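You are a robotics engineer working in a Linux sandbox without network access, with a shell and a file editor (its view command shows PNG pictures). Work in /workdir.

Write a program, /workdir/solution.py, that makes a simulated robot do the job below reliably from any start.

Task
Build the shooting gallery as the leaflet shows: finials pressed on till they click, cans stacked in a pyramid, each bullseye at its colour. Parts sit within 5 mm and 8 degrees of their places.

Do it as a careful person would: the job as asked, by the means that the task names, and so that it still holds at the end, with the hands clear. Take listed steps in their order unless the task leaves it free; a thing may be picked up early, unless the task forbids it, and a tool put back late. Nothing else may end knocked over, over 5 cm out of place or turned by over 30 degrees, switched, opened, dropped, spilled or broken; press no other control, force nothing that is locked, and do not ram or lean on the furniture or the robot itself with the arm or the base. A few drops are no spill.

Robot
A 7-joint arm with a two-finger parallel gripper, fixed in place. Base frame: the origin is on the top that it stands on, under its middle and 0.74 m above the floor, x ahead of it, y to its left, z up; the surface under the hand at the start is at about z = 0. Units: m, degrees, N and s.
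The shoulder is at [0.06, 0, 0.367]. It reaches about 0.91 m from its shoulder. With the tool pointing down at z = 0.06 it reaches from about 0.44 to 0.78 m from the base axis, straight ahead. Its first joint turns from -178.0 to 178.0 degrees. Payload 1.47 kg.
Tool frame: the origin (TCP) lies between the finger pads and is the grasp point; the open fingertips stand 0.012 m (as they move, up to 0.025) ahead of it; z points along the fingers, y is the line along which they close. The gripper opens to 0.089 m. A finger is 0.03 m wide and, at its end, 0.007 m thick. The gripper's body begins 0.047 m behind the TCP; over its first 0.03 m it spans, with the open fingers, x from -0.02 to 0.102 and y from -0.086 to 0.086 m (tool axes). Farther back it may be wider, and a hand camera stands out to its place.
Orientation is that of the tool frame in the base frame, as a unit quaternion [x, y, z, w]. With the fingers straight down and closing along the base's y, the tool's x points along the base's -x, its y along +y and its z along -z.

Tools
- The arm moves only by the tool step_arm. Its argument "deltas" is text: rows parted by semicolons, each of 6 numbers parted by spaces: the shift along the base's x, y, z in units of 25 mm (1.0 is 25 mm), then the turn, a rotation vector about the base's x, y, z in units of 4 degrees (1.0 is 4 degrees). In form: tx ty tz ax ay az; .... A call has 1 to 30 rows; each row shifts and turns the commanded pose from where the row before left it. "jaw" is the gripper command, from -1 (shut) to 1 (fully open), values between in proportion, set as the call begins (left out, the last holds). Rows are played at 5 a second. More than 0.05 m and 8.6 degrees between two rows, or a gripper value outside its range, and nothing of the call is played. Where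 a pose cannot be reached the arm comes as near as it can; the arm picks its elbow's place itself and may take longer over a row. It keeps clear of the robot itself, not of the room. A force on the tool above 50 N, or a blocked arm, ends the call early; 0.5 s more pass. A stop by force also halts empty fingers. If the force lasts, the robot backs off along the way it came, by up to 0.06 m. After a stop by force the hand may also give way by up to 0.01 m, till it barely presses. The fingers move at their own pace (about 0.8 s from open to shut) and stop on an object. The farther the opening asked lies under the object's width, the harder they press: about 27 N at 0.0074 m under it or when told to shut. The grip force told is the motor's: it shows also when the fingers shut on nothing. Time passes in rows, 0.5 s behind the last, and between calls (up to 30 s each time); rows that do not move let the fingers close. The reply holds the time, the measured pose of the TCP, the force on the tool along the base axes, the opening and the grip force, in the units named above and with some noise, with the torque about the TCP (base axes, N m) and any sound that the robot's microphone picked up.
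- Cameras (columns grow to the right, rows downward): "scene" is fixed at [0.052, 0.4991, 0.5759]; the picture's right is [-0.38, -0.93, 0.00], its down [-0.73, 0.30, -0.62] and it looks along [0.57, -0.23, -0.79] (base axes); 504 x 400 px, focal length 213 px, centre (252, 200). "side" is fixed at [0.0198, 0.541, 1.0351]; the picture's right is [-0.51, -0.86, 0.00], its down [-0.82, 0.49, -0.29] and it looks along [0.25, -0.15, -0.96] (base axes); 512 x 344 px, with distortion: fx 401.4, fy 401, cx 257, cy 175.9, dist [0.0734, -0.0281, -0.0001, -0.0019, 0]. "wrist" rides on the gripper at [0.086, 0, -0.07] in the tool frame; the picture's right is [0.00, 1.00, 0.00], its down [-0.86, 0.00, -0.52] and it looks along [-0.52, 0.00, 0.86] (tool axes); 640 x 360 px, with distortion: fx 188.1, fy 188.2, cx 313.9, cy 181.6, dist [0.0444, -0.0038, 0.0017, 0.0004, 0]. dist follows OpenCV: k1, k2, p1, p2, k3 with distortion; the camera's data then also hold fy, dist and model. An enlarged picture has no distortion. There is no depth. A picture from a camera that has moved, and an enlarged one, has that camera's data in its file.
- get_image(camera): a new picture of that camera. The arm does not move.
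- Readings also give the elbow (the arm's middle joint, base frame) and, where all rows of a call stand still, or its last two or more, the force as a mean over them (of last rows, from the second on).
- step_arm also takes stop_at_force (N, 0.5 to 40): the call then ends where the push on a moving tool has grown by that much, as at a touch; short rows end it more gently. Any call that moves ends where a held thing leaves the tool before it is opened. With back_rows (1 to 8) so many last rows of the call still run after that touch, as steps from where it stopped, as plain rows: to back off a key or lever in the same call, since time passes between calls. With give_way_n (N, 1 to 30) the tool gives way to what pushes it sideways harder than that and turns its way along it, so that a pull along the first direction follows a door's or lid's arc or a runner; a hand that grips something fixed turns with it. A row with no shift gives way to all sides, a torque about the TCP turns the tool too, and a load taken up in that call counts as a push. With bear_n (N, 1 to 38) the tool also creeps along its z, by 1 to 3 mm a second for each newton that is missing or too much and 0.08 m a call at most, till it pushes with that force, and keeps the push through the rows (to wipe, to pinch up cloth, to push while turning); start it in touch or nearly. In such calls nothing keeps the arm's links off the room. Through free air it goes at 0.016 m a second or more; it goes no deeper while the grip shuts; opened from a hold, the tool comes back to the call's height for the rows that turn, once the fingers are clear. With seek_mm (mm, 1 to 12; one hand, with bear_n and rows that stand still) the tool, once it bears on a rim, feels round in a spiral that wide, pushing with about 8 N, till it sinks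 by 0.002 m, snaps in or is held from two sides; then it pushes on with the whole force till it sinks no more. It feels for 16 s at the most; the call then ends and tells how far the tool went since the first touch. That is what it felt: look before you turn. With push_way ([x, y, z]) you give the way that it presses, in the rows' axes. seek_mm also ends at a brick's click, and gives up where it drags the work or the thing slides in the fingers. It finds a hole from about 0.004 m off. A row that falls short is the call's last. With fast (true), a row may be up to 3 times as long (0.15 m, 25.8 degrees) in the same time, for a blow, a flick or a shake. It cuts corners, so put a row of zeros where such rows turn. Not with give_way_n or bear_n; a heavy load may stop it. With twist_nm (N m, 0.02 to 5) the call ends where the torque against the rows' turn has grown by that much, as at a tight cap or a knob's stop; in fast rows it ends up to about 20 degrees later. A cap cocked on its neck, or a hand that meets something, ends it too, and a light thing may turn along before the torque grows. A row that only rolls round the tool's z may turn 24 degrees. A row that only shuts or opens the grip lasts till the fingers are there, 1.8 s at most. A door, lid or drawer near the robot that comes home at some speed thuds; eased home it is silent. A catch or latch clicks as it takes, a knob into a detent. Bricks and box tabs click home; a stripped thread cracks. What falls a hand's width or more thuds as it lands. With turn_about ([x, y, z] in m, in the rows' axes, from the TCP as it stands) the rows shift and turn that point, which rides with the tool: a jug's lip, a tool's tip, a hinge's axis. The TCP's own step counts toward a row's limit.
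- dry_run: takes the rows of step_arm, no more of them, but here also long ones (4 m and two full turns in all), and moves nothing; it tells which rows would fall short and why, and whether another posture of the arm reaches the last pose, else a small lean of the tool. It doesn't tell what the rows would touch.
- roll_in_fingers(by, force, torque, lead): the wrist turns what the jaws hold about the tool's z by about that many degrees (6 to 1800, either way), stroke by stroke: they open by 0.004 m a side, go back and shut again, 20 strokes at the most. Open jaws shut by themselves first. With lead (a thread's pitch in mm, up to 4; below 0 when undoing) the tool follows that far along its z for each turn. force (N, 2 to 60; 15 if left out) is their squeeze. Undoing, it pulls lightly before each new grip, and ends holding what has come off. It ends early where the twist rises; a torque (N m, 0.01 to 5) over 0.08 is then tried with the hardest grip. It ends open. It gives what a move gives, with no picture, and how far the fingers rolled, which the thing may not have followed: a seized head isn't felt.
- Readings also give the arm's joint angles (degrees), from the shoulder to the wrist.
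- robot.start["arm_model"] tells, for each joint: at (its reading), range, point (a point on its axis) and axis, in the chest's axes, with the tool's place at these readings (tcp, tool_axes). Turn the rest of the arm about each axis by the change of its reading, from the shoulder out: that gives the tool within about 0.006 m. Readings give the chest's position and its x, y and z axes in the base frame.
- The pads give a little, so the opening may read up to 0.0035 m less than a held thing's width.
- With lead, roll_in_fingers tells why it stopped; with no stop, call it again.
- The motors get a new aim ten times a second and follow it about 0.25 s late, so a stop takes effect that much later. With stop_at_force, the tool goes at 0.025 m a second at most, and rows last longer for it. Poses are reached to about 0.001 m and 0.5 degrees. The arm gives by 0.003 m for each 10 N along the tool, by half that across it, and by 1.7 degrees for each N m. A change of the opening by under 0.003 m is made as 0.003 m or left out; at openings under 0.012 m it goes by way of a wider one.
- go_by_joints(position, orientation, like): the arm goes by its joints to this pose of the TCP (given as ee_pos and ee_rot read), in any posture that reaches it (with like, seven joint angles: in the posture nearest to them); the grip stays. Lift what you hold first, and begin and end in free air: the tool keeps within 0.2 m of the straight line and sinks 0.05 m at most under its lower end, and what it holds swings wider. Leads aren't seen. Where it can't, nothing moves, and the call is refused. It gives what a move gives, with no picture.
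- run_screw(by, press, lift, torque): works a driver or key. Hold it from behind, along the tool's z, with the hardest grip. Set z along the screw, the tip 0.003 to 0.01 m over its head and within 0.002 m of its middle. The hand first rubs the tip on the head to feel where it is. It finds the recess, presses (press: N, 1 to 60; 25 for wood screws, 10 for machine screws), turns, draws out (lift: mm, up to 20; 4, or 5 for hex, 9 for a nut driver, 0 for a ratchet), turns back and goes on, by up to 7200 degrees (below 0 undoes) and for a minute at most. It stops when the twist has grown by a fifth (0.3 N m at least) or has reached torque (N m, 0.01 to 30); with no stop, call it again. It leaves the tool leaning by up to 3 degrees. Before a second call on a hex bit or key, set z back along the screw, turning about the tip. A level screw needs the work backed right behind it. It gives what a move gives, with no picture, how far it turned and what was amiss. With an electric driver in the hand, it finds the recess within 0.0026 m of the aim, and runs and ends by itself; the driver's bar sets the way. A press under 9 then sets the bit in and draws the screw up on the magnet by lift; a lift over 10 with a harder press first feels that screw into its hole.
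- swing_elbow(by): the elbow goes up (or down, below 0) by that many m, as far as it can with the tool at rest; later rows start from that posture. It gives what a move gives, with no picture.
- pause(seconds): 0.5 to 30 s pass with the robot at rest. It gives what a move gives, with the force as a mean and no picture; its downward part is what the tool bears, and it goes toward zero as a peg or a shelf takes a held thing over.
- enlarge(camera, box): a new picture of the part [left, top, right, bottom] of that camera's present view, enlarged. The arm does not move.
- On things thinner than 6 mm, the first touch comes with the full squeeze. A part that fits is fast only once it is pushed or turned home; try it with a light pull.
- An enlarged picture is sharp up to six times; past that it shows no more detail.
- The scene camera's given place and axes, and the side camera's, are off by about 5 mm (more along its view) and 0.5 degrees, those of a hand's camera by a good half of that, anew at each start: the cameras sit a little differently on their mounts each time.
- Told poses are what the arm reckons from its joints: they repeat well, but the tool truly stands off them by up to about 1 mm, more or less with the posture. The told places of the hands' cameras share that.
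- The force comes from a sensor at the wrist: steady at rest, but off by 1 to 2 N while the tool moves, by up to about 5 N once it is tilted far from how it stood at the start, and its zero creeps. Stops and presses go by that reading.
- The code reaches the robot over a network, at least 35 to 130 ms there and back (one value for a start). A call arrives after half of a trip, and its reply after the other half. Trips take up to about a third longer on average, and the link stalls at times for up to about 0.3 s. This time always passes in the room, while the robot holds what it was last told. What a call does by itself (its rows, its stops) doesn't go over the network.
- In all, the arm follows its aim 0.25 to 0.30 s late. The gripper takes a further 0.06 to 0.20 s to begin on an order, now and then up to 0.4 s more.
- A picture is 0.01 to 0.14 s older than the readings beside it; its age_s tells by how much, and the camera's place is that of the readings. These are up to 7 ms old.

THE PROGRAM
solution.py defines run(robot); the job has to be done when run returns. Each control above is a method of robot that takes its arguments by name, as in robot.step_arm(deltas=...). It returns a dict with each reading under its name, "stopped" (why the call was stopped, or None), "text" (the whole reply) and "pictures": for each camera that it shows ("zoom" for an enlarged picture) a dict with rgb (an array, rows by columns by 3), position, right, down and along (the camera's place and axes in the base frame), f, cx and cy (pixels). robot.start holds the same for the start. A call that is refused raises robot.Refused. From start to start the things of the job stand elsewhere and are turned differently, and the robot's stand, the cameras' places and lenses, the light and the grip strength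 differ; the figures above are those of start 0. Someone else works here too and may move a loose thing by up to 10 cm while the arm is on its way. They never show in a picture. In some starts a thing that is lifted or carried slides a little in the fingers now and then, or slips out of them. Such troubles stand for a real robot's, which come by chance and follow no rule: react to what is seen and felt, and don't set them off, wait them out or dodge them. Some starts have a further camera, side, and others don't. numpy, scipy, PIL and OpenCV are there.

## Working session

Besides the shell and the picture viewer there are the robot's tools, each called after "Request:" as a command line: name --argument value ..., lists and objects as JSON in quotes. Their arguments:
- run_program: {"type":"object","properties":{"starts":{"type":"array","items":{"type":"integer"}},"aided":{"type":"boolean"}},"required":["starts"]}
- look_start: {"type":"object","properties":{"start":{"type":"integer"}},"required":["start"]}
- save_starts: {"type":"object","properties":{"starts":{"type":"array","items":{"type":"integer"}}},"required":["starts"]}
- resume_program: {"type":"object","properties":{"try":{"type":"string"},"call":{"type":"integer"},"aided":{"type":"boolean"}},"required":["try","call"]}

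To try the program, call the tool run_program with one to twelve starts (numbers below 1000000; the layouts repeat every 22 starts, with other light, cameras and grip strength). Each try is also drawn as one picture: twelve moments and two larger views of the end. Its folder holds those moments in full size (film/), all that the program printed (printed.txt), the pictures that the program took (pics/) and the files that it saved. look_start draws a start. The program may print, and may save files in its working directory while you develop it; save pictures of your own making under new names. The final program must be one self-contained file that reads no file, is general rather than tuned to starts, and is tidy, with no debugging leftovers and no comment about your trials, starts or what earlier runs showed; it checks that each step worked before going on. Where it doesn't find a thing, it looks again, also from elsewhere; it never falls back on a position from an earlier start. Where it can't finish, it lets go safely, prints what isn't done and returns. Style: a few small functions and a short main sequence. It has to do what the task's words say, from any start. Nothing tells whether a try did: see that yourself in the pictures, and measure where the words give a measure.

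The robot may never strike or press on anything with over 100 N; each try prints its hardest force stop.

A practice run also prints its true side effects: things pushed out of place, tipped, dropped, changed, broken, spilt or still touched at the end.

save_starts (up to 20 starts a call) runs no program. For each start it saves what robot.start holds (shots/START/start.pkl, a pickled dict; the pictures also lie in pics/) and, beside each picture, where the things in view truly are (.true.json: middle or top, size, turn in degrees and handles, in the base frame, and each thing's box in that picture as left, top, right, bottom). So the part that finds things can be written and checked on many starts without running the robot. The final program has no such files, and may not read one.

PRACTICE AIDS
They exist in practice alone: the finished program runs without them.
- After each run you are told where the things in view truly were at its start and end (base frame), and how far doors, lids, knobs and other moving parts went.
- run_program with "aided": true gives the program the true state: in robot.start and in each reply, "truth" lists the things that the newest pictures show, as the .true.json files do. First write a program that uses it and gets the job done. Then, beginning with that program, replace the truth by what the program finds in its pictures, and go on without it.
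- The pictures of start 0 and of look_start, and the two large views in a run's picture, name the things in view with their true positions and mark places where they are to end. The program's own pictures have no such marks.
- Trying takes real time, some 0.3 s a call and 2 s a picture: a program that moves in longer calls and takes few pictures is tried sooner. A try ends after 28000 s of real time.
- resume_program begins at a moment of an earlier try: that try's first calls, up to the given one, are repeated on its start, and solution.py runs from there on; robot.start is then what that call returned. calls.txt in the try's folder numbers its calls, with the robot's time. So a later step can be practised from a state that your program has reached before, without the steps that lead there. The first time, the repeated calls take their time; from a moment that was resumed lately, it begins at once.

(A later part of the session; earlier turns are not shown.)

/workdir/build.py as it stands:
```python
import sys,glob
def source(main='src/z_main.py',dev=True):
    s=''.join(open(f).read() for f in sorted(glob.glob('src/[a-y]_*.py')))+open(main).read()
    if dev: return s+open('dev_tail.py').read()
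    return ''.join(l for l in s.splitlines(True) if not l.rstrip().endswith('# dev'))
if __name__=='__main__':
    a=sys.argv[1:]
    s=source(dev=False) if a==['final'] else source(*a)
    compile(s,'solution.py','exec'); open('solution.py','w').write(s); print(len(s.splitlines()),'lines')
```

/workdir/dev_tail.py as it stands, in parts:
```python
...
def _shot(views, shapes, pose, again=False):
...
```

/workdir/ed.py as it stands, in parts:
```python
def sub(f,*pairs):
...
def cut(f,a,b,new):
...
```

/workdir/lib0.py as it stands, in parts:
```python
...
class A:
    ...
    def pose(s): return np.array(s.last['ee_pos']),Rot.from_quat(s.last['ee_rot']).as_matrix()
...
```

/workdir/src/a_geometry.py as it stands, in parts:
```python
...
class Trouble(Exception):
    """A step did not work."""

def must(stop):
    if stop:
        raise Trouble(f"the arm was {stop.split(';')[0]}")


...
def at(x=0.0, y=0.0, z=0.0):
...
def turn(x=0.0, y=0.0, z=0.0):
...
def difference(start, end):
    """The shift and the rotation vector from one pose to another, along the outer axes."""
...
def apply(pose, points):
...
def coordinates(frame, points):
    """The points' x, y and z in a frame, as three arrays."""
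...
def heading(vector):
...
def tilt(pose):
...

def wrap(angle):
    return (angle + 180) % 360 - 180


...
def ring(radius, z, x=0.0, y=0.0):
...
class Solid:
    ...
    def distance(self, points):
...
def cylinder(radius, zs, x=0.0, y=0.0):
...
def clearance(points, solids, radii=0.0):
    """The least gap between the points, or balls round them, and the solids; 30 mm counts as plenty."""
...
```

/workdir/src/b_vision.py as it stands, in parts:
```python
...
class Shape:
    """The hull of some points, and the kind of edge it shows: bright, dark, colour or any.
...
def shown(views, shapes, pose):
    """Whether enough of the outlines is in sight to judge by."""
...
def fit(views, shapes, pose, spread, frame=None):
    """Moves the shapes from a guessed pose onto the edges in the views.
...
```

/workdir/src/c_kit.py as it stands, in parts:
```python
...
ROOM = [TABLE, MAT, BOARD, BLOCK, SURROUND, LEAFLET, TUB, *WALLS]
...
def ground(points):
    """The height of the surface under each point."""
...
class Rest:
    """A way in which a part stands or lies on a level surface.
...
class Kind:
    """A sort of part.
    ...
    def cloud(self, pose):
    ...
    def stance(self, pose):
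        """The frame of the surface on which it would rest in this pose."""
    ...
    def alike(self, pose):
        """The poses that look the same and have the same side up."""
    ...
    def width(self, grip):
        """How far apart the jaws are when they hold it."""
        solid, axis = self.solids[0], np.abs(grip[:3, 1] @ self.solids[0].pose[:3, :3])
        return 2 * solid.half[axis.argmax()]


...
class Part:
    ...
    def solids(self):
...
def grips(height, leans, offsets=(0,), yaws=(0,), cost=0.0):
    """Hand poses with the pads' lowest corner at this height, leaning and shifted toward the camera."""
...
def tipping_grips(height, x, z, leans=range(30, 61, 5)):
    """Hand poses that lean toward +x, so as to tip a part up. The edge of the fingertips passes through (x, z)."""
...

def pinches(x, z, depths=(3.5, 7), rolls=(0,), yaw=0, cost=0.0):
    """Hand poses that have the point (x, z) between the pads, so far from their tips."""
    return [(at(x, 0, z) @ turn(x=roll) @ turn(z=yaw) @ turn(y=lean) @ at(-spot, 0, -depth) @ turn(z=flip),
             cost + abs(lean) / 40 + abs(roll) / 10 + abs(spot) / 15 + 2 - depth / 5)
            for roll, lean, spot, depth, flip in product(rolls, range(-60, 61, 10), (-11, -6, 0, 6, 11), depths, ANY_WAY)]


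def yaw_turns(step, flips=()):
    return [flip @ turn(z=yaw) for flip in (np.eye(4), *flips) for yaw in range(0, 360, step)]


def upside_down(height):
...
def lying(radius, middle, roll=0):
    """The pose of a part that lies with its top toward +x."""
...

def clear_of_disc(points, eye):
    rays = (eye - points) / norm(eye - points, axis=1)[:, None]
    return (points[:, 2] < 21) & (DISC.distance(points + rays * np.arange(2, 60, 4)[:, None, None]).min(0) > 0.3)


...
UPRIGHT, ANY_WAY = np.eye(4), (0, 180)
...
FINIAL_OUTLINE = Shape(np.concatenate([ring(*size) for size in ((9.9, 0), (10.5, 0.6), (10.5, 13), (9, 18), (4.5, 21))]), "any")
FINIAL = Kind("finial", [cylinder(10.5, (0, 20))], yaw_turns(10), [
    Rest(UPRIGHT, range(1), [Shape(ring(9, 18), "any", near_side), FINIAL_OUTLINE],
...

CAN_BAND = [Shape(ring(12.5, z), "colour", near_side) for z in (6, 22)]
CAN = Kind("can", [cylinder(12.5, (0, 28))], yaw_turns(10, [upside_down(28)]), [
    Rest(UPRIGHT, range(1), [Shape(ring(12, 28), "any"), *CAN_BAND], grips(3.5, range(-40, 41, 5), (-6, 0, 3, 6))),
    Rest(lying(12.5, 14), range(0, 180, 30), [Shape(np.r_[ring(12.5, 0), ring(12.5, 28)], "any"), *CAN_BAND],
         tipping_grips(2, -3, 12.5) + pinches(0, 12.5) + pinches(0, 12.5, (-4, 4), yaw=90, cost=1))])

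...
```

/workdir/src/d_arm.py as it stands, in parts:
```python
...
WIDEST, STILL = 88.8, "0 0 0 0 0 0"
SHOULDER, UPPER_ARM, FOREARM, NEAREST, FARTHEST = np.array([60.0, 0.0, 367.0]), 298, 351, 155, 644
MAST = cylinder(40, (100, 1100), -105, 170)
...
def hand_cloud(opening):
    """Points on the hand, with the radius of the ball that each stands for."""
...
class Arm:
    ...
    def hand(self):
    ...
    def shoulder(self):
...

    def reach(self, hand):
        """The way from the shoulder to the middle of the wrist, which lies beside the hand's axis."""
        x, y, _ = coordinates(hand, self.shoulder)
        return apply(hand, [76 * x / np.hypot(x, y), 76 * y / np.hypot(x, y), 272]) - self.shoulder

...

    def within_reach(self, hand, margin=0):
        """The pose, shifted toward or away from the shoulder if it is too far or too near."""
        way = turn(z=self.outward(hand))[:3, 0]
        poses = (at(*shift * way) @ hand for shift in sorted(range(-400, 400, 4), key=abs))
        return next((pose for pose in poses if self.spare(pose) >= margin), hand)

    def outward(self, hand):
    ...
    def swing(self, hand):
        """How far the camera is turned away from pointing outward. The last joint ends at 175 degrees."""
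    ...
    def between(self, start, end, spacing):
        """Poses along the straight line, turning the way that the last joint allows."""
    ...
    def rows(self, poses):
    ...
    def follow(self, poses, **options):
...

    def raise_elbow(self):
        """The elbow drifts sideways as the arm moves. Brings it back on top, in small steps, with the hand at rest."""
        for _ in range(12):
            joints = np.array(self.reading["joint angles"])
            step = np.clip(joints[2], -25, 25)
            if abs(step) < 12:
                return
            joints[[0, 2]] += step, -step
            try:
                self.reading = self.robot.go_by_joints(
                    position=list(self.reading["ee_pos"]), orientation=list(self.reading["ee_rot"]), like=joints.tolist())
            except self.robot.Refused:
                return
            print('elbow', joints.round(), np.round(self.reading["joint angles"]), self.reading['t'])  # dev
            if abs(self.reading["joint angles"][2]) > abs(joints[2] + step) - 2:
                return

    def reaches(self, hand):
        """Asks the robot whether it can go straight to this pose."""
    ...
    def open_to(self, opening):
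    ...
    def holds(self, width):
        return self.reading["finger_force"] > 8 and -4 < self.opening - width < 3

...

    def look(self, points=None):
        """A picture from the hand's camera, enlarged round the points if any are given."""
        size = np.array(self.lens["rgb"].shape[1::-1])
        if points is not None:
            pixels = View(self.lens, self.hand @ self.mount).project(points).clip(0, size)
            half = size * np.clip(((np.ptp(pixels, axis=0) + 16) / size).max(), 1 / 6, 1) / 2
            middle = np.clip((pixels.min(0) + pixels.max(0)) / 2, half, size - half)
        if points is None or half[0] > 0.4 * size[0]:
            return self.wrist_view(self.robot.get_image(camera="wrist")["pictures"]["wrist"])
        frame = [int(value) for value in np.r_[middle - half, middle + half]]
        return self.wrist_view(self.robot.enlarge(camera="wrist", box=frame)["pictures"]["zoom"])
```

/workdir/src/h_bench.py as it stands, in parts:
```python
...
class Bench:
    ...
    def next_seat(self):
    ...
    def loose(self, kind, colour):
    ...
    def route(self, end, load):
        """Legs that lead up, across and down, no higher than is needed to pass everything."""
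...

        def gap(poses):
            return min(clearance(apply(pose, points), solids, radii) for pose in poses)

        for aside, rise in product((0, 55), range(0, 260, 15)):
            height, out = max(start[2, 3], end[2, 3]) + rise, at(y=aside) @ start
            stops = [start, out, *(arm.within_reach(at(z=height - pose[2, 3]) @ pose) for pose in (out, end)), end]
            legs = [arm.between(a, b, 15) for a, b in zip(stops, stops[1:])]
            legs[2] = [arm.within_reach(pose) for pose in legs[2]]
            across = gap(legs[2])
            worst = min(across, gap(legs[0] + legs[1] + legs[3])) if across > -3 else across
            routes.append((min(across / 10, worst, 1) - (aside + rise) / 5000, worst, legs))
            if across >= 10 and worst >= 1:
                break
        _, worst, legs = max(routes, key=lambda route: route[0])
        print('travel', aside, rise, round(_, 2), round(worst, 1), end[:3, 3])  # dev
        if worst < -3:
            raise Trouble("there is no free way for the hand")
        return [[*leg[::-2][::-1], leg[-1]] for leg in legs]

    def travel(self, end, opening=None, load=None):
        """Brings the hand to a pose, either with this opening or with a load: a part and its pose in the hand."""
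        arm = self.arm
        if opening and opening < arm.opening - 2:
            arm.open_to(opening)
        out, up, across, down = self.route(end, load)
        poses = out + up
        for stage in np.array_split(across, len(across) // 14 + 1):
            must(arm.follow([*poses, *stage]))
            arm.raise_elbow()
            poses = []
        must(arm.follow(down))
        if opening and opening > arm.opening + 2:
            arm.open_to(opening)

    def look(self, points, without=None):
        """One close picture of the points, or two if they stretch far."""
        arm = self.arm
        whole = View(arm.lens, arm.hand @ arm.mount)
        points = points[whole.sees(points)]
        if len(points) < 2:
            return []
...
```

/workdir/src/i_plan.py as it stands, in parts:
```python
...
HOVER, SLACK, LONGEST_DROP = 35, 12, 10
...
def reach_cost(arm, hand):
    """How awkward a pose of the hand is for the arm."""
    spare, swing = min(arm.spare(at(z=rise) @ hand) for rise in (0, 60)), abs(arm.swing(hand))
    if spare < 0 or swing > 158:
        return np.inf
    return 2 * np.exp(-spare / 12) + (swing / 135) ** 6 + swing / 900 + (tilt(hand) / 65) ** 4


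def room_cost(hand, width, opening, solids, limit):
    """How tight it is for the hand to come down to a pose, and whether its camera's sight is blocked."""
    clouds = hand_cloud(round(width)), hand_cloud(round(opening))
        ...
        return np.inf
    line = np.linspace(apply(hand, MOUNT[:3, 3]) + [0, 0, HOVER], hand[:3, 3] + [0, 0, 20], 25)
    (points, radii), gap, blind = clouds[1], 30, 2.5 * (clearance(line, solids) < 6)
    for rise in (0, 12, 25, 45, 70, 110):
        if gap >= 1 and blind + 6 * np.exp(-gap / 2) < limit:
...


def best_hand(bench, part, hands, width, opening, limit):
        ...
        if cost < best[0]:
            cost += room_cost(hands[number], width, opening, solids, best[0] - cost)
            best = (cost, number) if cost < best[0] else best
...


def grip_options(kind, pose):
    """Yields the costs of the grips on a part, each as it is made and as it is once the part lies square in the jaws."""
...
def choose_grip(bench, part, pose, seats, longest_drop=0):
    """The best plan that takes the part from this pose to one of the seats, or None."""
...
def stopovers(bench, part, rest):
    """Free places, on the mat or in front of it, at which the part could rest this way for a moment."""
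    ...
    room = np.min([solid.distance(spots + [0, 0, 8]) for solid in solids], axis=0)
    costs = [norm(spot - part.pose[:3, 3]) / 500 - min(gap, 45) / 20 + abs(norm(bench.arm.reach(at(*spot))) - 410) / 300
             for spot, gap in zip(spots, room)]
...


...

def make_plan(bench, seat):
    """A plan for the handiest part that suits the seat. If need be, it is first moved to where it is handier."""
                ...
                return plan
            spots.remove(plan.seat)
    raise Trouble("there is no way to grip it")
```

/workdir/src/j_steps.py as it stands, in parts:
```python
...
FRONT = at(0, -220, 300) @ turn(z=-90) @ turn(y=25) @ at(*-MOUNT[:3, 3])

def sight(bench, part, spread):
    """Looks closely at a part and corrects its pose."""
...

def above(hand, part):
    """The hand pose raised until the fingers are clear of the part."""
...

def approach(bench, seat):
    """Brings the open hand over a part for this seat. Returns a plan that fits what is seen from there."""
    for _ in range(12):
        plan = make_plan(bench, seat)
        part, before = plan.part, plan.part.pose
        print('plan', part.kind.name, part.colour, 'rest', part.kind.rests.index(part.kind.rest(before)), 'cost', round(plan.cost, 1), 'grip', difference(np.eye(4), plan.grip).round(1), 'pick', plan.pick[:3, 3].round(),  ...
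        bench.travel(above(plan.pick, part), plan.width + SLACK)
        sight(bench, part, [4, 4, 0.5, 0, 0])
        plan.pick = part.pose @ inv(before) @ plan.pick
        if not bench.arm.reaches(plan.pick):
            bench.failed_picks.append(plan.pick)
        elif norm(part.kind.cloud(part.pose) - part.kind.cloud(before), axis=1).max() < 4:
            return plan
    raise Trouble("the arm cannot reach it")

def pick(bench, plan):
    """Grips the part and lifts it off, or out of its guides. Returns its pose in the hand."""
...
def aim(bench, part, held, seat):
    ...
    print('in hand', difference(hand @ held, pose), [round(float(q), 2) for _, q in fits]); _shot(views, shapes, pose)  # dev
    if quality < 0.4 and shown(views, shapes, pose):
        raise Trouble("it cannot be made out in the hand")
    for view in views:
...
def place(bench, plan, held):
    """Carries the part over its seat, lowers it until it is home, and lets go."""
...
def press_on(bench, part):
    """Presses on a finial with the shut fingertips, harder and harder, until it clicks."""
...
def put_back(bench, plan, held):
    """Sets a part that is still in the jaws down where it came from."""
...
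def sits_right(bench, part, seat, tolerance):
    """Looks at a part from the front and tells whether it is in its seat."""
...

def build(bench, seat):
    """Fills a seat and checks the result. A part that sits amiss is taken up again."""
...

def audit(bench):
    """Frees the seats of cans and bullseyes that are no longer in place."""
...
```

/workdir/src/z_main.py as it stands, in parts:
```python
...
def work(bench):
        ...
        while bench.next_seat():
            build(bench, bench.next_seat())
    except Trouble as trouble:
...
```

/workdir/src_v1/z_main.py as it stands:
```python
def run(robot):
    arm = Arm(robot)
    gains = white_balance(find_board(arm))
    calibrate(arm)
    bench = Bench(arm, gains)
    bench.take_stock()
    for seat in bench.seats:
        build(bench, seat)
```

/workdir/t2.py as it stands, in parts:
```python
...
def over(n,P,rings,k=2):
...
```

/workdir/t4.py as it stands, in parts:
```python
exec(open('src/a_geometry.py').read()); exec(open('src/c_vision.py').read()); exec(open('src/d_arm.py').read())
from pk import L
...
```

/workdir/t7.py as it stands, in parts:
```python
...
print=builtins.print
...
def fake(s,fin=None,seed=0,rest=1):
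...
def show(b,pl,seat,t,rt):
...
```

```bash
cd /workdir && cat ed.py && cat > t.py <<'EOF'
from ed import *
sub('src/c_kit.py','''        solid, axis = self.solids[0], np.abs(grip[:3, 1] @ self.solids[0].pose[:3, :3])
        return 2 * solid.half[axis.argmax()]
''','''        return np.ptp(self.skin @ grip[:3, 1])

    def ways(self, pose):
        """All the poses in which it could rest at the same place."""
        return [at(*self.stance(pose)[:3, 3]) @ turn(z=yaw) @ rest.pose for rest in self.rests for yaw in rest.yaws]
''')
cut('src/c_kit.py','def pinches(','def yaw_turns(','''def pinches(x, z, depths=(3.5, 7), rolls=(0,), yaws=(0,), cost=0.0):
    """Hand poses that have the point (x, z) between the pads, so far from their tips."""
    return [(at(x, 0, z) @ turn(x=roll) @ turn(z=yaw) @ turn(y=lean) @ at(-spot, 0, -depth) @ turn(z=flip),
             cost + abs(lean) / 40 + abs(roll) / 10 + abs(spot) / 15 + 2 - depth / 5)
            for roll, yaw, lean, spot, depth, flip
            in product(rolls, yaws, range(-60, 61, 10), (-11, -6, 0, 6, 11), depths, ANY_WAY)]


''')
sub('src/c_kit.py','''def clear_of_disc(''','''def from_below(points, eye):
    return np.full(len(points), eye[2] < -0.25 * norm(eye))


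def clear_of_disc(''')
cut('src/c_kit.py','FINIAL = Kind(','CAN_BAND','''FINIAL_HOLE, ASKEW = Shape(ring(4.1, 0.8), "dark", from_below), (-65, -40, -20, 20, 40, 65)
FINIAL = Kind("finial", [cylinder(10.5, (0, 18)), cylinder(6, (18, 21))], yaw_turns(10), [
    Rest(UPRIGHT, range(1), [Shape(ring(9, 18), "any", near_side), FINIAL_OUTLINE],
         grips(3, range(-35, 36, 5), (-6, 0, 6)) + grips(6, range(-20, 21, 10), (-6, 0, 6), cost=0.5)),
    Rest(lying(10.5, 10), range(0, 360, 45), [FINIAL_OUTLINE, FINIAL_HOLE],
         tipping_grips(1.5, -4, 10.5) + pinches(-3.5, 10.5, rolls=(0, -10, 10))
         + pinches(0.5, 10.5, (-1.5, 4), yaws=[90], cost=1) + pinches(-1, 10.5, [6], yaws=ASKEW, cost=1.5)),
    Rest(at(z=11.4) @ turn(y=150) @ at(z=-10.5), range(0, 360, 45), [FINIAL_OUTLINE, FINIAL_HOLE],
         pinches(-2, 15, (5, 9)) + pinches(-1, 13, [7], yaws=(*ASKEW, 90), cost=1.5)),
    Rest(upside_down(21), range(1), [FINIAL_OUTLINE, FINIAL_HOLE], tipping_grips(1.5, 0, 12) + pinches(0, 14))])

''')
sub('src/c_kit.py','pinches(0, 12.5, (-4, 4), yaw=90, cost=1)','pinches(0, 12.5, (-4, 4), yaws=[90], cost=1)')

cut('src/d_arm.py','    def reach(self, hand):','    def within_reach(','''    def joints(self, hand):
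        """The middle of the wrist, which lies beside the hand's axis, and that of the elbow, when it is on top."""
        x, y, _ = coordinates(hand, self.shoulder)
        wrist = apply(hand, [76 * x / np.hypot(x, y), 76 * y / np.hypot(x, y), 272])
        x, y, z = wrist - self.shoulder
        length, level = norm([x, y, z]), np.hypot(x, y)
        cosine = (UPPER_ARM ** 2 + length ** 2 - FOREARM ** 2) / (2 * UPPER_ARM * length)
        rise = np.arctan2(z, level) + np.arccos(np.clip(cosine, -1, 1))
        return wrist, self.shoulder + UPPER_ARM * np.array([x / level * np.cos(rise), y / level * np.cos(rise), np.sin(rise)])

    def spare(self, hand):
        """How far the arm is from being stretched, from being folded, and from having its elbow at the mast."""
        wrist, elbow = self.joints(hand)
        length = norm(wrist - self.shoulder)
        return min(FARTHEST - length, length - NEAREST, MAST.distance(apply(self.kit, elbow)) - 95)

    def bend(self, hand):
        """How far the hand is bent down from the forearm's line. Near 0, the wrist may flip over."""
        wrist, elbow = self.joints(hand)
        inward = -turn(z=self.outward(hand))[:3, 0]
        return heading([hand[:3, 2] @ inward, hand[2, 2]]) - heading([(elbow - wrist) @ inward, (elbow - wrist)[2]])

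    def forearm_gap(self, hand, solids):
        """The room round the forearm, which bulges to its right. It comes low only if the hand leans."""
        if tilt(hand) < 20:
            return 30
        wrist, elbow = self.joints(hand)
        line = np.linspace(wrist, (wrist + elbow) / 2, 7)
        return clearance(np.r_[line, line + 60 * turn(z=self.outward(hand) - 90)[:3, 0]], solids, 50)

''')
sub('src/d_arm.py','''    def raise_elbow(self):''','''    def take_posture(self, joints):
        """Reaches the present pose with joint angles like these."""
        with suppress(self.robot.Refused):
            self.reading = self.robot.go_by_joints(position=list(self.reading["ee_pos"]), like=list(map(float, joints)),
                                                   orientation=list(self.reading["ee_rot"]))

    def raise_elbow(self):''',
'''            try:
                self.reading = self.robot.go_by_joints(
                    position=list(self.reading["ee_pos"]), orientation=list(self.reading["ee_rot"]), like=joints.tolist())
            except self.robot.Refused:
                return
''','''            self.take_posture(joints)
''',
'''-4 < self.opening - width < 3''','''min(width - 4, 0.65 * width) < self.opening < width + 3''')

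sub('src/a_geometry.py','''def wrap(angle):''','''def levelled(pose):
    return at(*pose[:3, 3]) @ turn(z=heading(pose[:, 0]))


def wrap(angle):''')

cut('src/h_bench.py','        def gap(poses):','    def look(self','''        def gap(poses):
            return min(min(clearance(apply(pose, points), solids, radii), arm.forearm_gap(pose, solids)) for pose in poses)

        for aside, rise in product((0, 55), range(0, 260, 15)):
            height, out = max(start[2, 3], end[2, 3]) + rise, at(y=aside) @ start
            tops = [at(z=height - pose[2, 3]) @ pose for pose in (out, end)]
            if max(map(tilt, tops)) > 25 and norm(difference(start, end)) > 40:
                tops[1:1] = map(levelled, tops)
            stops = [start, out, *map(arm.within_reach, tops), end]
            legs = [arm.between(a, b, 15) for a, b in zip(stops, stops[1:])]
            legs[2:-1] = [[arm.within_reach(pose) for leg in legs[2:-1] for pose in leg]]
            across = gap(legs[2])
            worst = min(across, gap(legs[0] + legs[1] + legs[3])) if across > -3 else across
            routes.append((min(across / 10, worst, 1) - (aside + rise) / 5000, worst, legs))
            if across >= 10 and worst >= 1:
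                break
        _, worst, legs = max(routes, key=lambda route: route[0])
        print('travel', aside, rise, round(_, 2), round(worst, 1), end[:3, 3])  # dev
        if worst < -3:
            raise Trouble("there is no free way for the hand")
        return [[*leg[::-2][::-1], leg[-1]] for leg in legs]

    def go(self, end, load):
        out, up, across, down = self.route(end, load)
        poses = out + up
        for stage in np.array_split(across, len(across) // 14 + 1):
            must(self.arm.follow([*poses, *stage]))
            self.arm.raise_elbow()
            poses = []
        must(self.arm.follow(down))

    def travel(self, end, opening=None, load=None):
        """Brings the hand to a pose, either with this opening or with a load: a part and its pose in the hand.

        A wrist that has flipped over is first turned back, high up in free air.
        """
        arm = self.arm
        if opening and opening < arm.opening - 2:
            arm.open_to(opening)
        if abs(arm.reading["joint angles"][4]) > 100:
            self.go(at(*arm.shoulder[:2], 330) @ turn(z=arm.outward(np.eye(4))) @ at(380), load)
            print('unflip', np.round(arm.reading["joint angles"]))  # dev
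            arm.take_posture([heading(arm.kit[:3, 3] - SHOULDER), -20, 0, 130, 0, 70, 0])
        self.go(end, load)
        if opening and opening > arm.opening + 2:
            arm.open_to(opening)

''')

sub('src/i_plan.py','''    return 2 * np.exp(-spare / 12) + (swing / 135) ** 6 + swing / 900 + (tilt(hand) / 65) ** 4
''','''    straight = np.clip((20 - arm.bend(hand)) / 15, 0, 2) if tilt(hand) > 20 else 0
    return 2 * np.exp(-spare / 12) + (swing / 135) ** 6 + swing / 900 + (tilt(hand) / 65) ** 4 + straight
''',
'def room_cost(hand, width, opening, solids, limit):','def room_cost(arm, hand, width, opening, solids, limit):',
'''    (points, radii), gap, blind = clouds[1], 30, 2.5 * (clearance(line, solids) < 6)
''','''    (points, radii), gap, blind = clouds[1], arm.forearm_gap(hand, solids), 2.5 * (clearance(line, solids) < 6)
''',
'room_cost(hands[number], width','room_cost(bench.arm, hands[number], width',
'abs(norm(bench.arm.reach(at(*spot))) - 410) / 300','abs(norm((spot - bench.arm.shoulder)[:2]) - 480) / 300',
'''def make_plan(bench, seat):''','''def fetch_plan(bench, part):
    """A plan that brings a part to a stopover, as upright as can be."""
    rests = part.kind.rests
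    for rest in rests[:rests.index(part.kind.rest(part.pose)) + 1]:
        plan = choose_grip(bench, part, part.pose, stopovers(bench, part, rest), LONGEST_DROP)
        if plan and plan.cost < 9:
            return plan


def make_plan(bench, seat):''')
EOF
python3 t.py && cat > t16.py <<'EOF'
from t7 import *
for s,fin,rest in [(4,[(-348,239,-75)],1),(13,[(-348,213,23)],2),(5,[(305,238,-9)],1),(9,[(-263,236,-157)],1),(8,[(-276,189,94)],1)]:
  for n in (0,1,2,5,6):
    b=fake(s,fin,rest=rest); part=b.parts[-1]
    for seat in b.seats[:n]:
        seat.part=min(b.loose(seat.kind,seat.colour),key=lambda p:norm(p.pose[:3,3]-seat.pose[:3,3])); seat.part.pose=seat.pose
    t=time.time(); pl=fetch_plan(b,part); print('start',s,'built',n,'spare',round(b.arm.spare(levelled(part.pose))),end=' ')
    if not pl: print('none %.1f'%(time.time()-t)); continue
    rt=go(b,above(pl.pick,pl.part),pl.width+SLACK); b.arm.hand=at(z=18)@pl.pick
    rt+=go(b,at(z=30)@pl.seat.pose@pl.grip,pl.width,(pl.part,inv(pl.grip)))
    print('w%.0f'%pl.width,'fore %.0f'%b.arm.forearm_gap(pl.pick,b.solids(part)),'bend %.0f %.0f'%(b.arm.bend(pl.pick),b.arm.bend(pl.seat.pose@pl.grip)),'to',FINIAL.rests.index(FINIAL.rest(pl.seat.pose)),end=' '); show(b,pl,b.seats[6],t,rt)
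EOF
python3 t16.py
```

```text
def sub(f,*pairs):
    s=open('src/'+f).read()
    for a,b in zip(pairs[::2],pairs[1::2]):
        assert s.count(a)==1,(f,s.count(a),a)
        s=s.replace(a,b)
    open('src/'+f,'w').write(s)
def cut(f,a,b,new):
    s=open('src/'+f).read(); i=s.index(a); j=s.index(b,i+1) if b else len(s)
    open('src/'+f,'w').write(s[:i]+new+s[j:])Traceback (most recent call last):
  File "/workdir/t.py", line 2, in <module>
    sub('src/c_kit.py','''        solid, axis = self.solids[0], np.abs(grip[:3, 1] @ self.solids[0].pose[:3, :3])
    ~~~^^^^^^^^^^^^^^^^^^^^^^^^^^^^^^^^^^^^^^^^^^^^^^^^^^^^^^^^^^^^^^^^^^^^^^^^^^^^^^^^^^^^^^^^^^^^^^^^^^^^^^^^^^
            return 2 * solid.half[axis.argmax()]
            ^^^^^^^^^^^^^^^^^^^^^^^^^^^^^^^^^^^^
    ...<4 lines>...
            return [at(*self.stance(pose)[:3, 3]) @ turn(z=yaw) @ rest.pose for rest in self.rests for yaw in rest.yaws]
            ^^^^^^^^^^^^^^^^^^^^^^^^^^^^^^^^^^^^^^^^^^^^^^^^^^^^^^^^^^^^^^^^^^^^^^^^^^^^^^^^^^^^^^^^^^^^^^^^^^^^^^^^^^^^
    ''')
    ^^^^
  File "/workdir/ed.py", line 2, in sub
    s=open('src/'+f).read()
      ~~~~^^^^^^^^^^
FileNotFoundError: [Errno 2] No such file or directory: 'src/src/c_kit.py'
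python3.13: can't open file '/workdir/t16.py': [Errno 2] No such file or directory
```

```bash
cd /workdir && cp -r src src_v2 && sed -i "s#'src/#'#" t.py && python3 t.py && cat > t16.py <<'EOF'
from t7 import *
for s,fin,rest in [(4,[(-348,239,-75)],1),(13,[(-348,213,23)],2),(5,[(305,238,-9)],1),(9,[(-263,236,-157)],1),(8,[(-276,189,94)],1)]:
  for n in (0,2,6):
    b=fake(s,fin,rest=rest); part=b.parts[-1]
    for seat in b.seats[:n]:
        seat.part=min(b.loose(seat.kind,seat.colour),key=lambda p:norm(p.pose[:3,3]-seat.pose[:3,3])); seat.part.pose=seat.pose
    t=time.time(); pl=fetch_plan(b,part); print('start',s,'built',n,'spare',round(b.arm.spare(at(*part.pose[:3,3]))),end=' ')
    if not pl: print('none %.1f'%(time.time()-t)); continue
    rt=go(b,above(pl.pick,pl.part),pl.width+SLACK); b.arm.hand=at(z=18)@pl.pick
    rt+=go(b,at(z=30)@pl.seat.pose@pl.grip,pl.width,(pl.part,inv(pl.grip)))
    print('w%.0f'%pl.width,'fore %.0f'%b.arm.forearm_gap(pl.pick,b.solids(part)),'bend %.0f %.0f'%(b.arm.bend(pl.pick),b.arm.bend(pl.seat.pose@pl.grip)),'to',FINIAL.rests.index(FINIAL.rest(pl.seat.pose)),end=' '); show(b,pl,b.seats[6],t,rt)
EOF
python3 t16.py
```

```text
start 4 built 0 spare -125 none 1.6
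start 4 built 2 spare -125 none 1.6
start 4 built 6 spare -125 none 1.6
start 13 built 0 spare -93 w27 fore 15 bend 34 42 to 2 finial white r 2 c4.5 | pick [-355.  218.   -1.] yaw 138 tilt 30 st 9 gap 14.1 | place [-256. -179.    9.] yaw -110 tilt 30 gap 19.0 1.1s 
start 13 built 2 spare -93 w27 fore 26 bend 34 20 to 2 finial white r 2 c4.4 | pick [-355.  218.   -1.] yaw 138 tilt 30 st 9 gap 18.1 | place [-285.  130.   20.] yaw 115 tilt 30 gap 11.6 1.0s 
start 13 built 6 spare -93 w27 fore 26 bend 34 20 to 2 finial white r 2 c4.4 | pick [-355.  218.   -1.] yaw 138 tilt 30 st 9 gap 30 | place [-285.  130.   20.] yaw 115 tilt 30 gap 11.6 1.0s 
start 5 built 0 spare -24 w21 fore 30 bend 48 44 to 1 finial white r 1 c3.0 | pick [306. 239.  -4.] yaw 81 tilt 20 st 27 gap 12.2 | place [ 300. -165.   -0.] yaw 0 tilt 0 gap 30 1.2s 
start 5 built 2 spare -24 w21 fore 30 bend 48 44 to 1 finial white r 1 c3.0 | pick [306. 239.  -4.] yaw 81 tilt 20 st 27 gap 12.2 | place [ 300. -165.   -0.] yaw 0 tilt 0 gap 30 1.1s 
start 5 built 6 spare -24 w21 fore 30 bend 48 44 to 1 finial white r 1 c3.0 | pick [306. 239.  -4.] yaw 81 tilt 20 st 27 gap 12.2 | place [ 300. -165.   -0.] yaw 0 tilt 0 gap 30 1.1s 
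start 9 built 0 spare 185 w21 fore 30 bend 21 93 to 0 finial white r 1 c3.3 | pick [-258.  238.    1.] yaw 23 tilt 45 st 133 gap 19.0 | place [ 120. -175.   -3.] yaw 10 tilt 45 gap 22.5 0.9s 
start 9 built 2 spare 185 w21 fore 30 bend 21 93 to 0 finial white r 1 c3.3 | pick [-258.  238.    1.] yaw 23 tilt 45 st 133 gap 19.0 | place [ 120. -175.   -3.] yaw 10 tilt 45 gap 22.5 0.9s 
start 9 built 6 spare 185 w21 fore 30 bend 21 93 to 0 finial white r 1 c3.3 | pick [-258.  238.    1.] yaw 23 tilt 45 st 133 gap 27.3 | place [ 120. -175.   -3.] yaw 10 tilt 45 gap 22.5 0.9s 
start 8 built 0 spare -42 none 1.8
start 8 built 2 spare -42 w21 fore 30 bend 50 26 to 1 finial white r 1 c3.1 | pick [-277.  199.   -1.] yaw 94 tilt 30 st 11 gap 15.3 | place [-270.  130.   10.] yaw 180 tilt 30 gap 22.7 1.0s 
start 8 built 6 spare -42 w21 fore 30 bend 50 26 to 1 finial white r 1 c3.1 | pick [-277.  199.   -1.] yaw 94 tilt 30 st 11 gap 20.8 | place [-270.  130.   10.] yaw 180 tilt 30 gap 22.7 1.0s 
```

```bash
cd /workdir && cat > t.py <<'EOF'
from t7 import *
for n in (0,2):
    b=fake(4,[(-348,239,-75)]); part=b.parts[-1]
    for seat in b.seats[:n]:
        seat.part=min(b.loose(seat.kind,seat.colour),key=lambda p:norm(p.pose[:3,3]-seat.pose[:3,3])); seat.part.pose=seat.pose
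    so=b.solids(part)[4:]; rows=[]
    for cost,askew,grip in grip_options(FINIAL,part.pose):
        for st in FINIAL.alike(part.pose):
            h=st@askew; sp=b.arm.spare(h)
            if sp>-3 and abs(b.arm.swing(h))<158:
                w=FINIAL.width(grip); P,R=hand_cloud(round(w+SLACK))
                rows.append((round(sp),round(clearance(apply(h,P),ROOM[:4],R),1),round(clearance(apply(h,P),so,R)),round(b.arm.forearm_gap(h,so)),round(tilt(h)),round(heading(h[:,2])),round(heading(h[:,0])),round(w),round(cost,1),round(b.arm.bend(h))))
    print('built',n,'spare table hand fore tilt dir yaw w cost bend'); [print(r) for r in sorted([r for r in rows if r[1]>0.8],key=lambda r:-min(r[0],r[2],r[3]))[:10]]
EOF
python3 t.py
```

```text
built 0 spare table hand fore tilt dir yaw w cost bend
(-1, np.float64(1.0), -3, -8, 51, -67, 93, 21, 4.3, 23)
(4, np.float64(3.7), -9, 12, 50, -10, 170, 26, 4.3, 17)
(1, np.float64(3.7), -12, -2, 40, -35, 145, 28, 4.0, 25)
(7, np.float64(3.7), -12, -2, 50, -55, 125, 26, 4.3, 13)
(1, np.float64(1.0), -5, -17, 61, -69, 88, 21, 4.5, 11)
(12, np.float64(4.0), -18, 6, 60, -55, 125, 26, 4.5, -1)
(10, np.float64(4.0), -20, 17, 60, -10, 170, 26, 4.5, 2)
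(11, np.float64(3.8), -44, 6, 50, -35, 145, 28, 4.3, 7)
(9, np.float64(4.1), -58, -8, 60, -35, 145, 28, 4.5, -7)
built 2 spare table hand fore tilt dir yaw w cost bend
(1, np.float64(3.7), 28, -8, 40, -35, 145, 28, 4.0, 25)
(4, np.float64(3.7), -9, 8, 50, -10, 170, 26, 4.3, 17)
(-1, np.float64(1.0), -3, -14, 51, -67, 93, 21, 4.3, 23)
(10, np.float64(4.0), -20, -6, 60, -10, 170, 26, 4.5, 2)
(1, np.float64(1.0), -5, -23, 61, -69, 88, 21, 4.5, 11)
(11, np.float64(3.8), 20, -30, 50, -35, 145, 28, 4.3, 7)
(7, np.float64(3.7), 8, -31, 50, -55, 125, 26, 4.3, 13)
(12, np.float64(4.0), -5, -41, 60, -55, 125, 26, 4.5, -1)
(9, np.float64(4.1), -24, -42, 60, -35, 145, 28, 4.5, -7)
```

```bash
cd /workdir && cat > t.py <<'EOF'
from ed import *
sub('d_arm.py','''        line = np.linspace(wrist, (wrist + elbow) / 2, 7)
        return clearance(np.r_[line, line + 60 * turn(z=self.outward(hand) - 90)[:3, 0]], solids, 50)
''','''        bulge = wrist + 70 * turn(z=self.outward(hand) - 90)[:3, 0]
        return clearance(np.r_[[wrist], np.linspace(bulge, (wrist + elbow) / 2, 7)], solids, 52)
''')
sub('c_kit.py','pinches(-1, 10.5, [6], yaws=ASKEW, cost=1.5)','pinches(-1, 10.5, (3.5, 6), yaws=ASKEW, cost=1.5)')
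cut('j_steps.py','def sight(','def above(','''def sight(bench, part, spread, others=()):
    """Looks closely at a part and corrects its pose. The other poses are tried if the known ones fit poorly."""
    kind, views = part.kind, bench.look(part.kind.cloud(part.pose), part)

    def fitted(pose):
        rest = kind.rest(pose)
        twist = min(rest.yaws.step / 3, 12) if len(rest.yaws) > 1 else 0
        return fit(views, rest.shapes, pose, [*spread, twist], kind.stance(pose))

    fits = [fitted(pose) for pose in (part.pose, *part.rivals)]
    if max(quality for _, quality in fits) < 0.8:
        fits += map(fitted, others)
    best = np.argmax([quality + 0.03 * (number == 0) for number, (_, quality) in enumerate(fits)])
    pose, quality = fits.pop(best)
    print('sight', kind.name, difference(part.pose, pose), round(quality, 2), np.array(sorted(q for _, q in fits)[::-1][:4]), kind.rests.index(kind.rest(pose))); _shot(views, kind.rest(pose).shapes, pose)  # dev
    if quality < 0.45 and shown(views, kind.rest(pose).shapes, pose):
        raise Trouble("it is not where it should be")
    part.pose, part.rivals = pose, [other for other, worth in fits if worth > 0.8 * quality][:4]


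''')
sub('j_steps.py','''def approach(bench, seat):
    """Brings the open hand over a part for this seat. Returns a plan that fits what is seen from there."""
    for _ in range(12):
        plan = make_plan(bench, seat)
''','''def approach(bench, planner):
    """Brings the open hand over the part that the planner chooses. Returns a plan that fits what is seen from there."""
    for _ in range(12):
        plan = planner()
''',"'seat' if plan.seat is seat else","'seat' if plan.seat in bench.seats else",
'sight(bench, part, [4, 4, 0.5, 0, 0])','sight(bench, part, [4, 4, 0.5, 0, 0], part.kind.ways(before) if part.kind in (FINIAL, CAN) else ())',
'''        plan.pick = part.pose @ inv(before) @ plan.pick
        if not bench.arm.reaches(plan.pick):
            bench.failed_picks.append(plan.pick)
        elif norm(part.kind.cloud(part.pose) - part.kind.cloud(before), axis=1).max() < 4:
            return plan
''','''        plan.pick = part.pose @ inv(before) @ plan.pick
        if norm(part.kind.cloud(part.pose) - part.kind.cloud(before), axis=1).max() < 4:
            if bench.arm.reaches(plan.pick):
                return plan
            bench.failed_picks.append(plan.pick)
''',
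'''    if quality < 0.4 and shown(views, shapes, pose):
        raise Trouble("it cannot be made out in the hand")''','''    if quality < 0.4 and shown(views, shapes, pose) and seat in bench.seats:
        raise Trouble("it cannot be made out in the hand")''')
cut('j_steps.py','def build(bench','def audit(','''def carry(bench, planner):
    """Takes a part to the place that the planner chooses. Returns the plan."""
    plan = approach(bench, planner)
    bench.failed_picks.append(plan.pick)
    part, held = plan.part, pick(bench, plan)
    try:
        place(bench, plan, held)
    except Trouble:
        put_back(bench, plan, held)
        raise
    bench.failed_picks.pop()
    if plan.seat not in bench.seats:
        part.pose = at(z=ground(part.pose[:3, 3]) - part.kind.stance(part.pose)[2, 3]) @ part.pose
    return plan


def fetch_strays(bench):
    """Brings in finials from the edge of the arm's reach as soon as possible, before the gallery is in the way."""
    for part in bench.loose(FINIAL, "white"):
        if bench.arm.spare(at(*part.pose[:3, 3])) < -60:
            with suppress(NoGrip):
                carry(bench, lambda: fetch_plan(bench, part))


def build(bench, seat):
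    """Fills a seat and checks the result. A part that sits amiss is taken up again."""
    for _ in range(7):
        plan = carry(bench, lambda: make_plan(bench, seat))
        if plan.seat is not seat:
            continue
        if seat.kind is FINIAL:
            press_on(bench, plan.part)
        bench.travel(bench.arm.within_reach(FRONT, 25), WIDEST)
        if sits_right(bench, plan.part, seat, 3.5) or seat.kind is FINIAL:
            seat.part = plan.part
            return
    raise Trouble("it does not come to sit right")


''')
sub('z_main.py','''            build(bench, bench.next_seat())''','''            fetch_strays(bench)
            build(bench, bench.next_seat())''')
sub('a_geometry.py','''def must(stop):''','''class NoGrip(Trouble):
    """There is no room to grip a part."""


def must(stop):''')
sub('i_plan.py','''        if plan and plan.cost < 9:
            return plan
''','''        if plan and plan.cost < 9:
            return plan
    raise NoGrip("there is no way to grip it")
''','''            spots.remove(plan.seat)
    raise Trouble(''','''            spots.remove(plan.seat)
    raise NoGrip(''')
EOF
python3 t.py && sed -i 's/t=time.time(); pl=fetch_plan(b,part);/t=time.time(); pl=None\n    with suppress(NoGrip): pl=fetch_plan(b,part)\n    pass;/; s/for n in (0,2,6)/for n in (0,1,6)/' t16.py && python3 t16.py | head -6; cat t5.py; python3 t5.py runs/015_start13 runs/015_start4 runs/015_start5 runs/014_start8 runs/014_start9 2>&1 | grep -i -E "finial|runs" | cut -c1-170
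```

```text
start 4 built 0 spare -125 none 2.1
start 4 built 1 spare -125 w28 fore 10 bend 22 55 to 1 finial white r 1 c6.1 | pick [-354.  244.    1.] yaw 145 tilt 40 st 6 gap 24.4 | place [-213. -168.   -0.] yaw 85 tilt 40 gap 30 2.2s 
start 4 built 6 spare -125 w28 fore 5 bend 25 47 to 1 finial white r 1 c6.8 | pick [-358.  247.    2.] yaw 145 tilt 40 st 1 gap 29.9 | place [-150.  130.   10.] yaw -140 tilt 40 gap 10.6 2.2s 
start 13 built 0 spare -93 w27 fore 13 bend 34 42 to 2 finial white r 2 c4.5 | pick [-355.  218.   -1.] yaw 138 tilt 30 st 9 gap 14.1 | place [-256. -179.    9.] yaw -110 tilt 30 gap 19.0 1.1s 
start 13 built 1 spare -93 w27 fore 27 bend 34 20 to 2 finial white r 2 c4.4 | pick [-355.  218.   -1.] yaw 138 tilt 30 st 9 gap 18.1 | place [-285.  130.   20.] yaw 115 tilt 30 gap 11.6 1.0s 
start 13 built 6 spare -93 w27 fore 27 bend 34 20 to 2 finial white r 2 c4.4 | pick [-355.  218.   -1.] yaw 138 tilt 30 st 9 gap 30 | place [-285.  130.   20.] yaw 115 tilt 30 gap 11.6 1.0s 
from dv import *
import dv,resource
class A: pass
dv.VERBOSE=sys.argv.count('-v')
for d in sys.argv[1:]:
    if d[0]=='-': continue
    f=d if d.endswith('.pkl') else d+'/survey.pkl'
    V,k,m=survey_of(f); t=time.time(); print(d)
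    a=A(); a.kit=k; a.shoulder=[1]; b=Bench(a,V[7]); b.survey=lambda: Survey(V,b.gains); b.inspect=lambda s,k,c,p: (print('  INSPECT',k.name,p[0][:3,3].round()),s.rank(k,c,p,s.views))[1]; b.take_stock(); print(len(b.parts),round(time.time()-t),'s',resource.getrusage(0).ru_maxrss//1000,'MB')
runs/015_start13
  INSPECT finial [-218.  211.   -0.]
  INSPECT finial [-314.  -62.   10.]
  INSPECT finial [-160.  -57.   10.]
  INSPECT finial [ 22. -83.  10.]
runs/015_start4
  INSPECT finial [ 23. -83.  11.]
find finial white 0.43 rest 1 [ 23. -93.   0.  -0.  -0. -91.] 1:0.43 rivals 0
  INSPECT finial [-334.  -73.   11.]
find finial white 0.44 rest 1 [-335.  -83.    0.   -0.    0.  -94.] 1:0.44 1:0.40 1:0.36 rivals 3
runs/015_start5
find finial white 1.00 rest 1 [ 303.  238.  -11.    0.    0. -100.] 1:1.00 1:0.76 1:0.70 rivals 3
find finial white 0.85 rest 0 [-304.  101.    0.   -0.    0.   -0.] 1:0.62 1:0.56 1:0.54 rivals 2
runs/014_start8
find finial white 0.87 rest 1 [-276.  188.  -11.    0.   -0.   93.] 1:0.87 1:0.71 1:0.67 rivals 2
find finial white 0.98 rest 1 [226. 189. -11.   0.   0.  95.] 1:0.98 1:0.67 1:0.64 rivals 2
runs/014_start9
find finial white 0.99 rest 1 [-280.  136.    0.    0.   -0.  178.] 1:0.99 1:0.74 0:0.66 rivals 2
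  INSPECT finial [  60. -114.   10.]
find finial white 0.42 rest 1 [  50. -113.   -0.    0.   -0.  179.] 1:0.42 1:0.42 1:0.39 rivals 5
```

```bash
cd /workdir && grep -n -E "finial" runs/015_start4/log.txt | cut -c1-150 | tail -6; ls -d runs/00[78]* | tr '\n' ' '; (python3 t5.py runs/007* > v/o1.txt & python3 t5.py runs/008* > v/o2.txt; wait); cat v/o1.txt v/o2.txt | grep -E "finial|runs|MB" | cut -c1-120
```

```text
313:[489] inspect finial white 16 -114 1:0.27 1:0.25 1:0.24 0:0.22 1:0.22
318:[499] inspect finial white 50 -111 1:0.25 1:0.23 1:0.23 1:0.19 1:0.18
328:[509] inspect finial white -348 240 1:0.99 1:0.99 1:0.63 1:0.63 1:0.55
329:[509] find finial white 0.99 rest 1 [-348.  239.  -11.   -0.   -0.  -76.] 1:0.99 1:0.63 1:0.63 rivals 0
330:[509] Trouble with the white finial: there is no way to grip it
331:[510] Not done: white finial, orange can, orange can, orange can, orange can, orange can, orange can, yellow bullseye, red bullseye, blue bullseye
runs/007_start0 runs/007_start4 runs/007_start5 runs/008_start11 runs/008_start12 runs/008_start13 runs/008_start18 runs/008_start7 runs/008_start8 runs/007_start0
runs/008_start11Traceback (most recent call last):
  File "/workdir/t5.py", line 9, in <module>
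    a=A(); a.kit=k; a.shoulder=[1]; b=Bench(a,V[7]); b.survey=lambda: Survey(V,b.gains); b.inspect=lambda s,k,c,p: (print('  INSPECT',k.name,p[0][:3,3].round()),s.rank(k,c,p,s.views))[1]; b.take_stock(); print(len(b.parts),round(time.time()-t),'s',resource.getrusage(0).ru_maxrss//1000,'MB')
                                              ~^^^
IndexError: list index out of range
Traceback (most recent call last):
  File "/workdir/t5.py", line 9, in <module>
    a=A(); a.kit=k; a.shoulder=[1]; b=Bench(a,V[7]); b.survey=lambda: Survey(V,b.gains); b.inspect=lambda s,k,c,p: (print('  INSPECT',k.name,p[0][:3,3].round()),s.rank(k,c,p,s.views))[1]; b.take_stock(); print(len(b.parts),round(time.time()-t),'s',resource.getrusage(0).ru_maxrss//1000,'MB')
                                              ~^^^
IndexError: list index out of range
```

```bash
cd /workdir && python3 t7.py -q 0 5 2>&1 | tail -8 && python3 build.py
```

```text
start 0 [ 395. -227.  356.]
slat teal r 0 c7.2 | pick [-335.   -9.   10.] yaw 88 tilt 13 st 2 gap 18.5 | place seat yaw 180 tilt 10 gap 6.6 1.5s 
finial white r 1 c7.6 | pick [226. 196.   4.] yaw 97 tilt 40 st 138 gap 4.0 | place [ -73. -168.   -0.] yaw -135 tilt 40 gap 30 38.6s 
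finial white TROUBLE there is no way to grip it [array([-338.,  248.,   -1.])] 2.5s
start 5 [-263.04 -244.7   356.  ]
slat teal r 0 c1.0 | pick [-336.   46.    7.] yaw 90 tilt 5 st 63 gap 6.7 | place seat yaw 0 tilt 5 gap 6.6 0.5s  route(55,15,0.99,3.0)
bullseye green r 0 c1.4 | pick [-204.  -64.   49.] yaw 0 tilt 30 st 45 gap 13.7 | place seat yaw 0 tilt 30 gap 28.7 1.9s  NOROUTE(-16.4) NOROUTE(-4.8)
1661 lines
```

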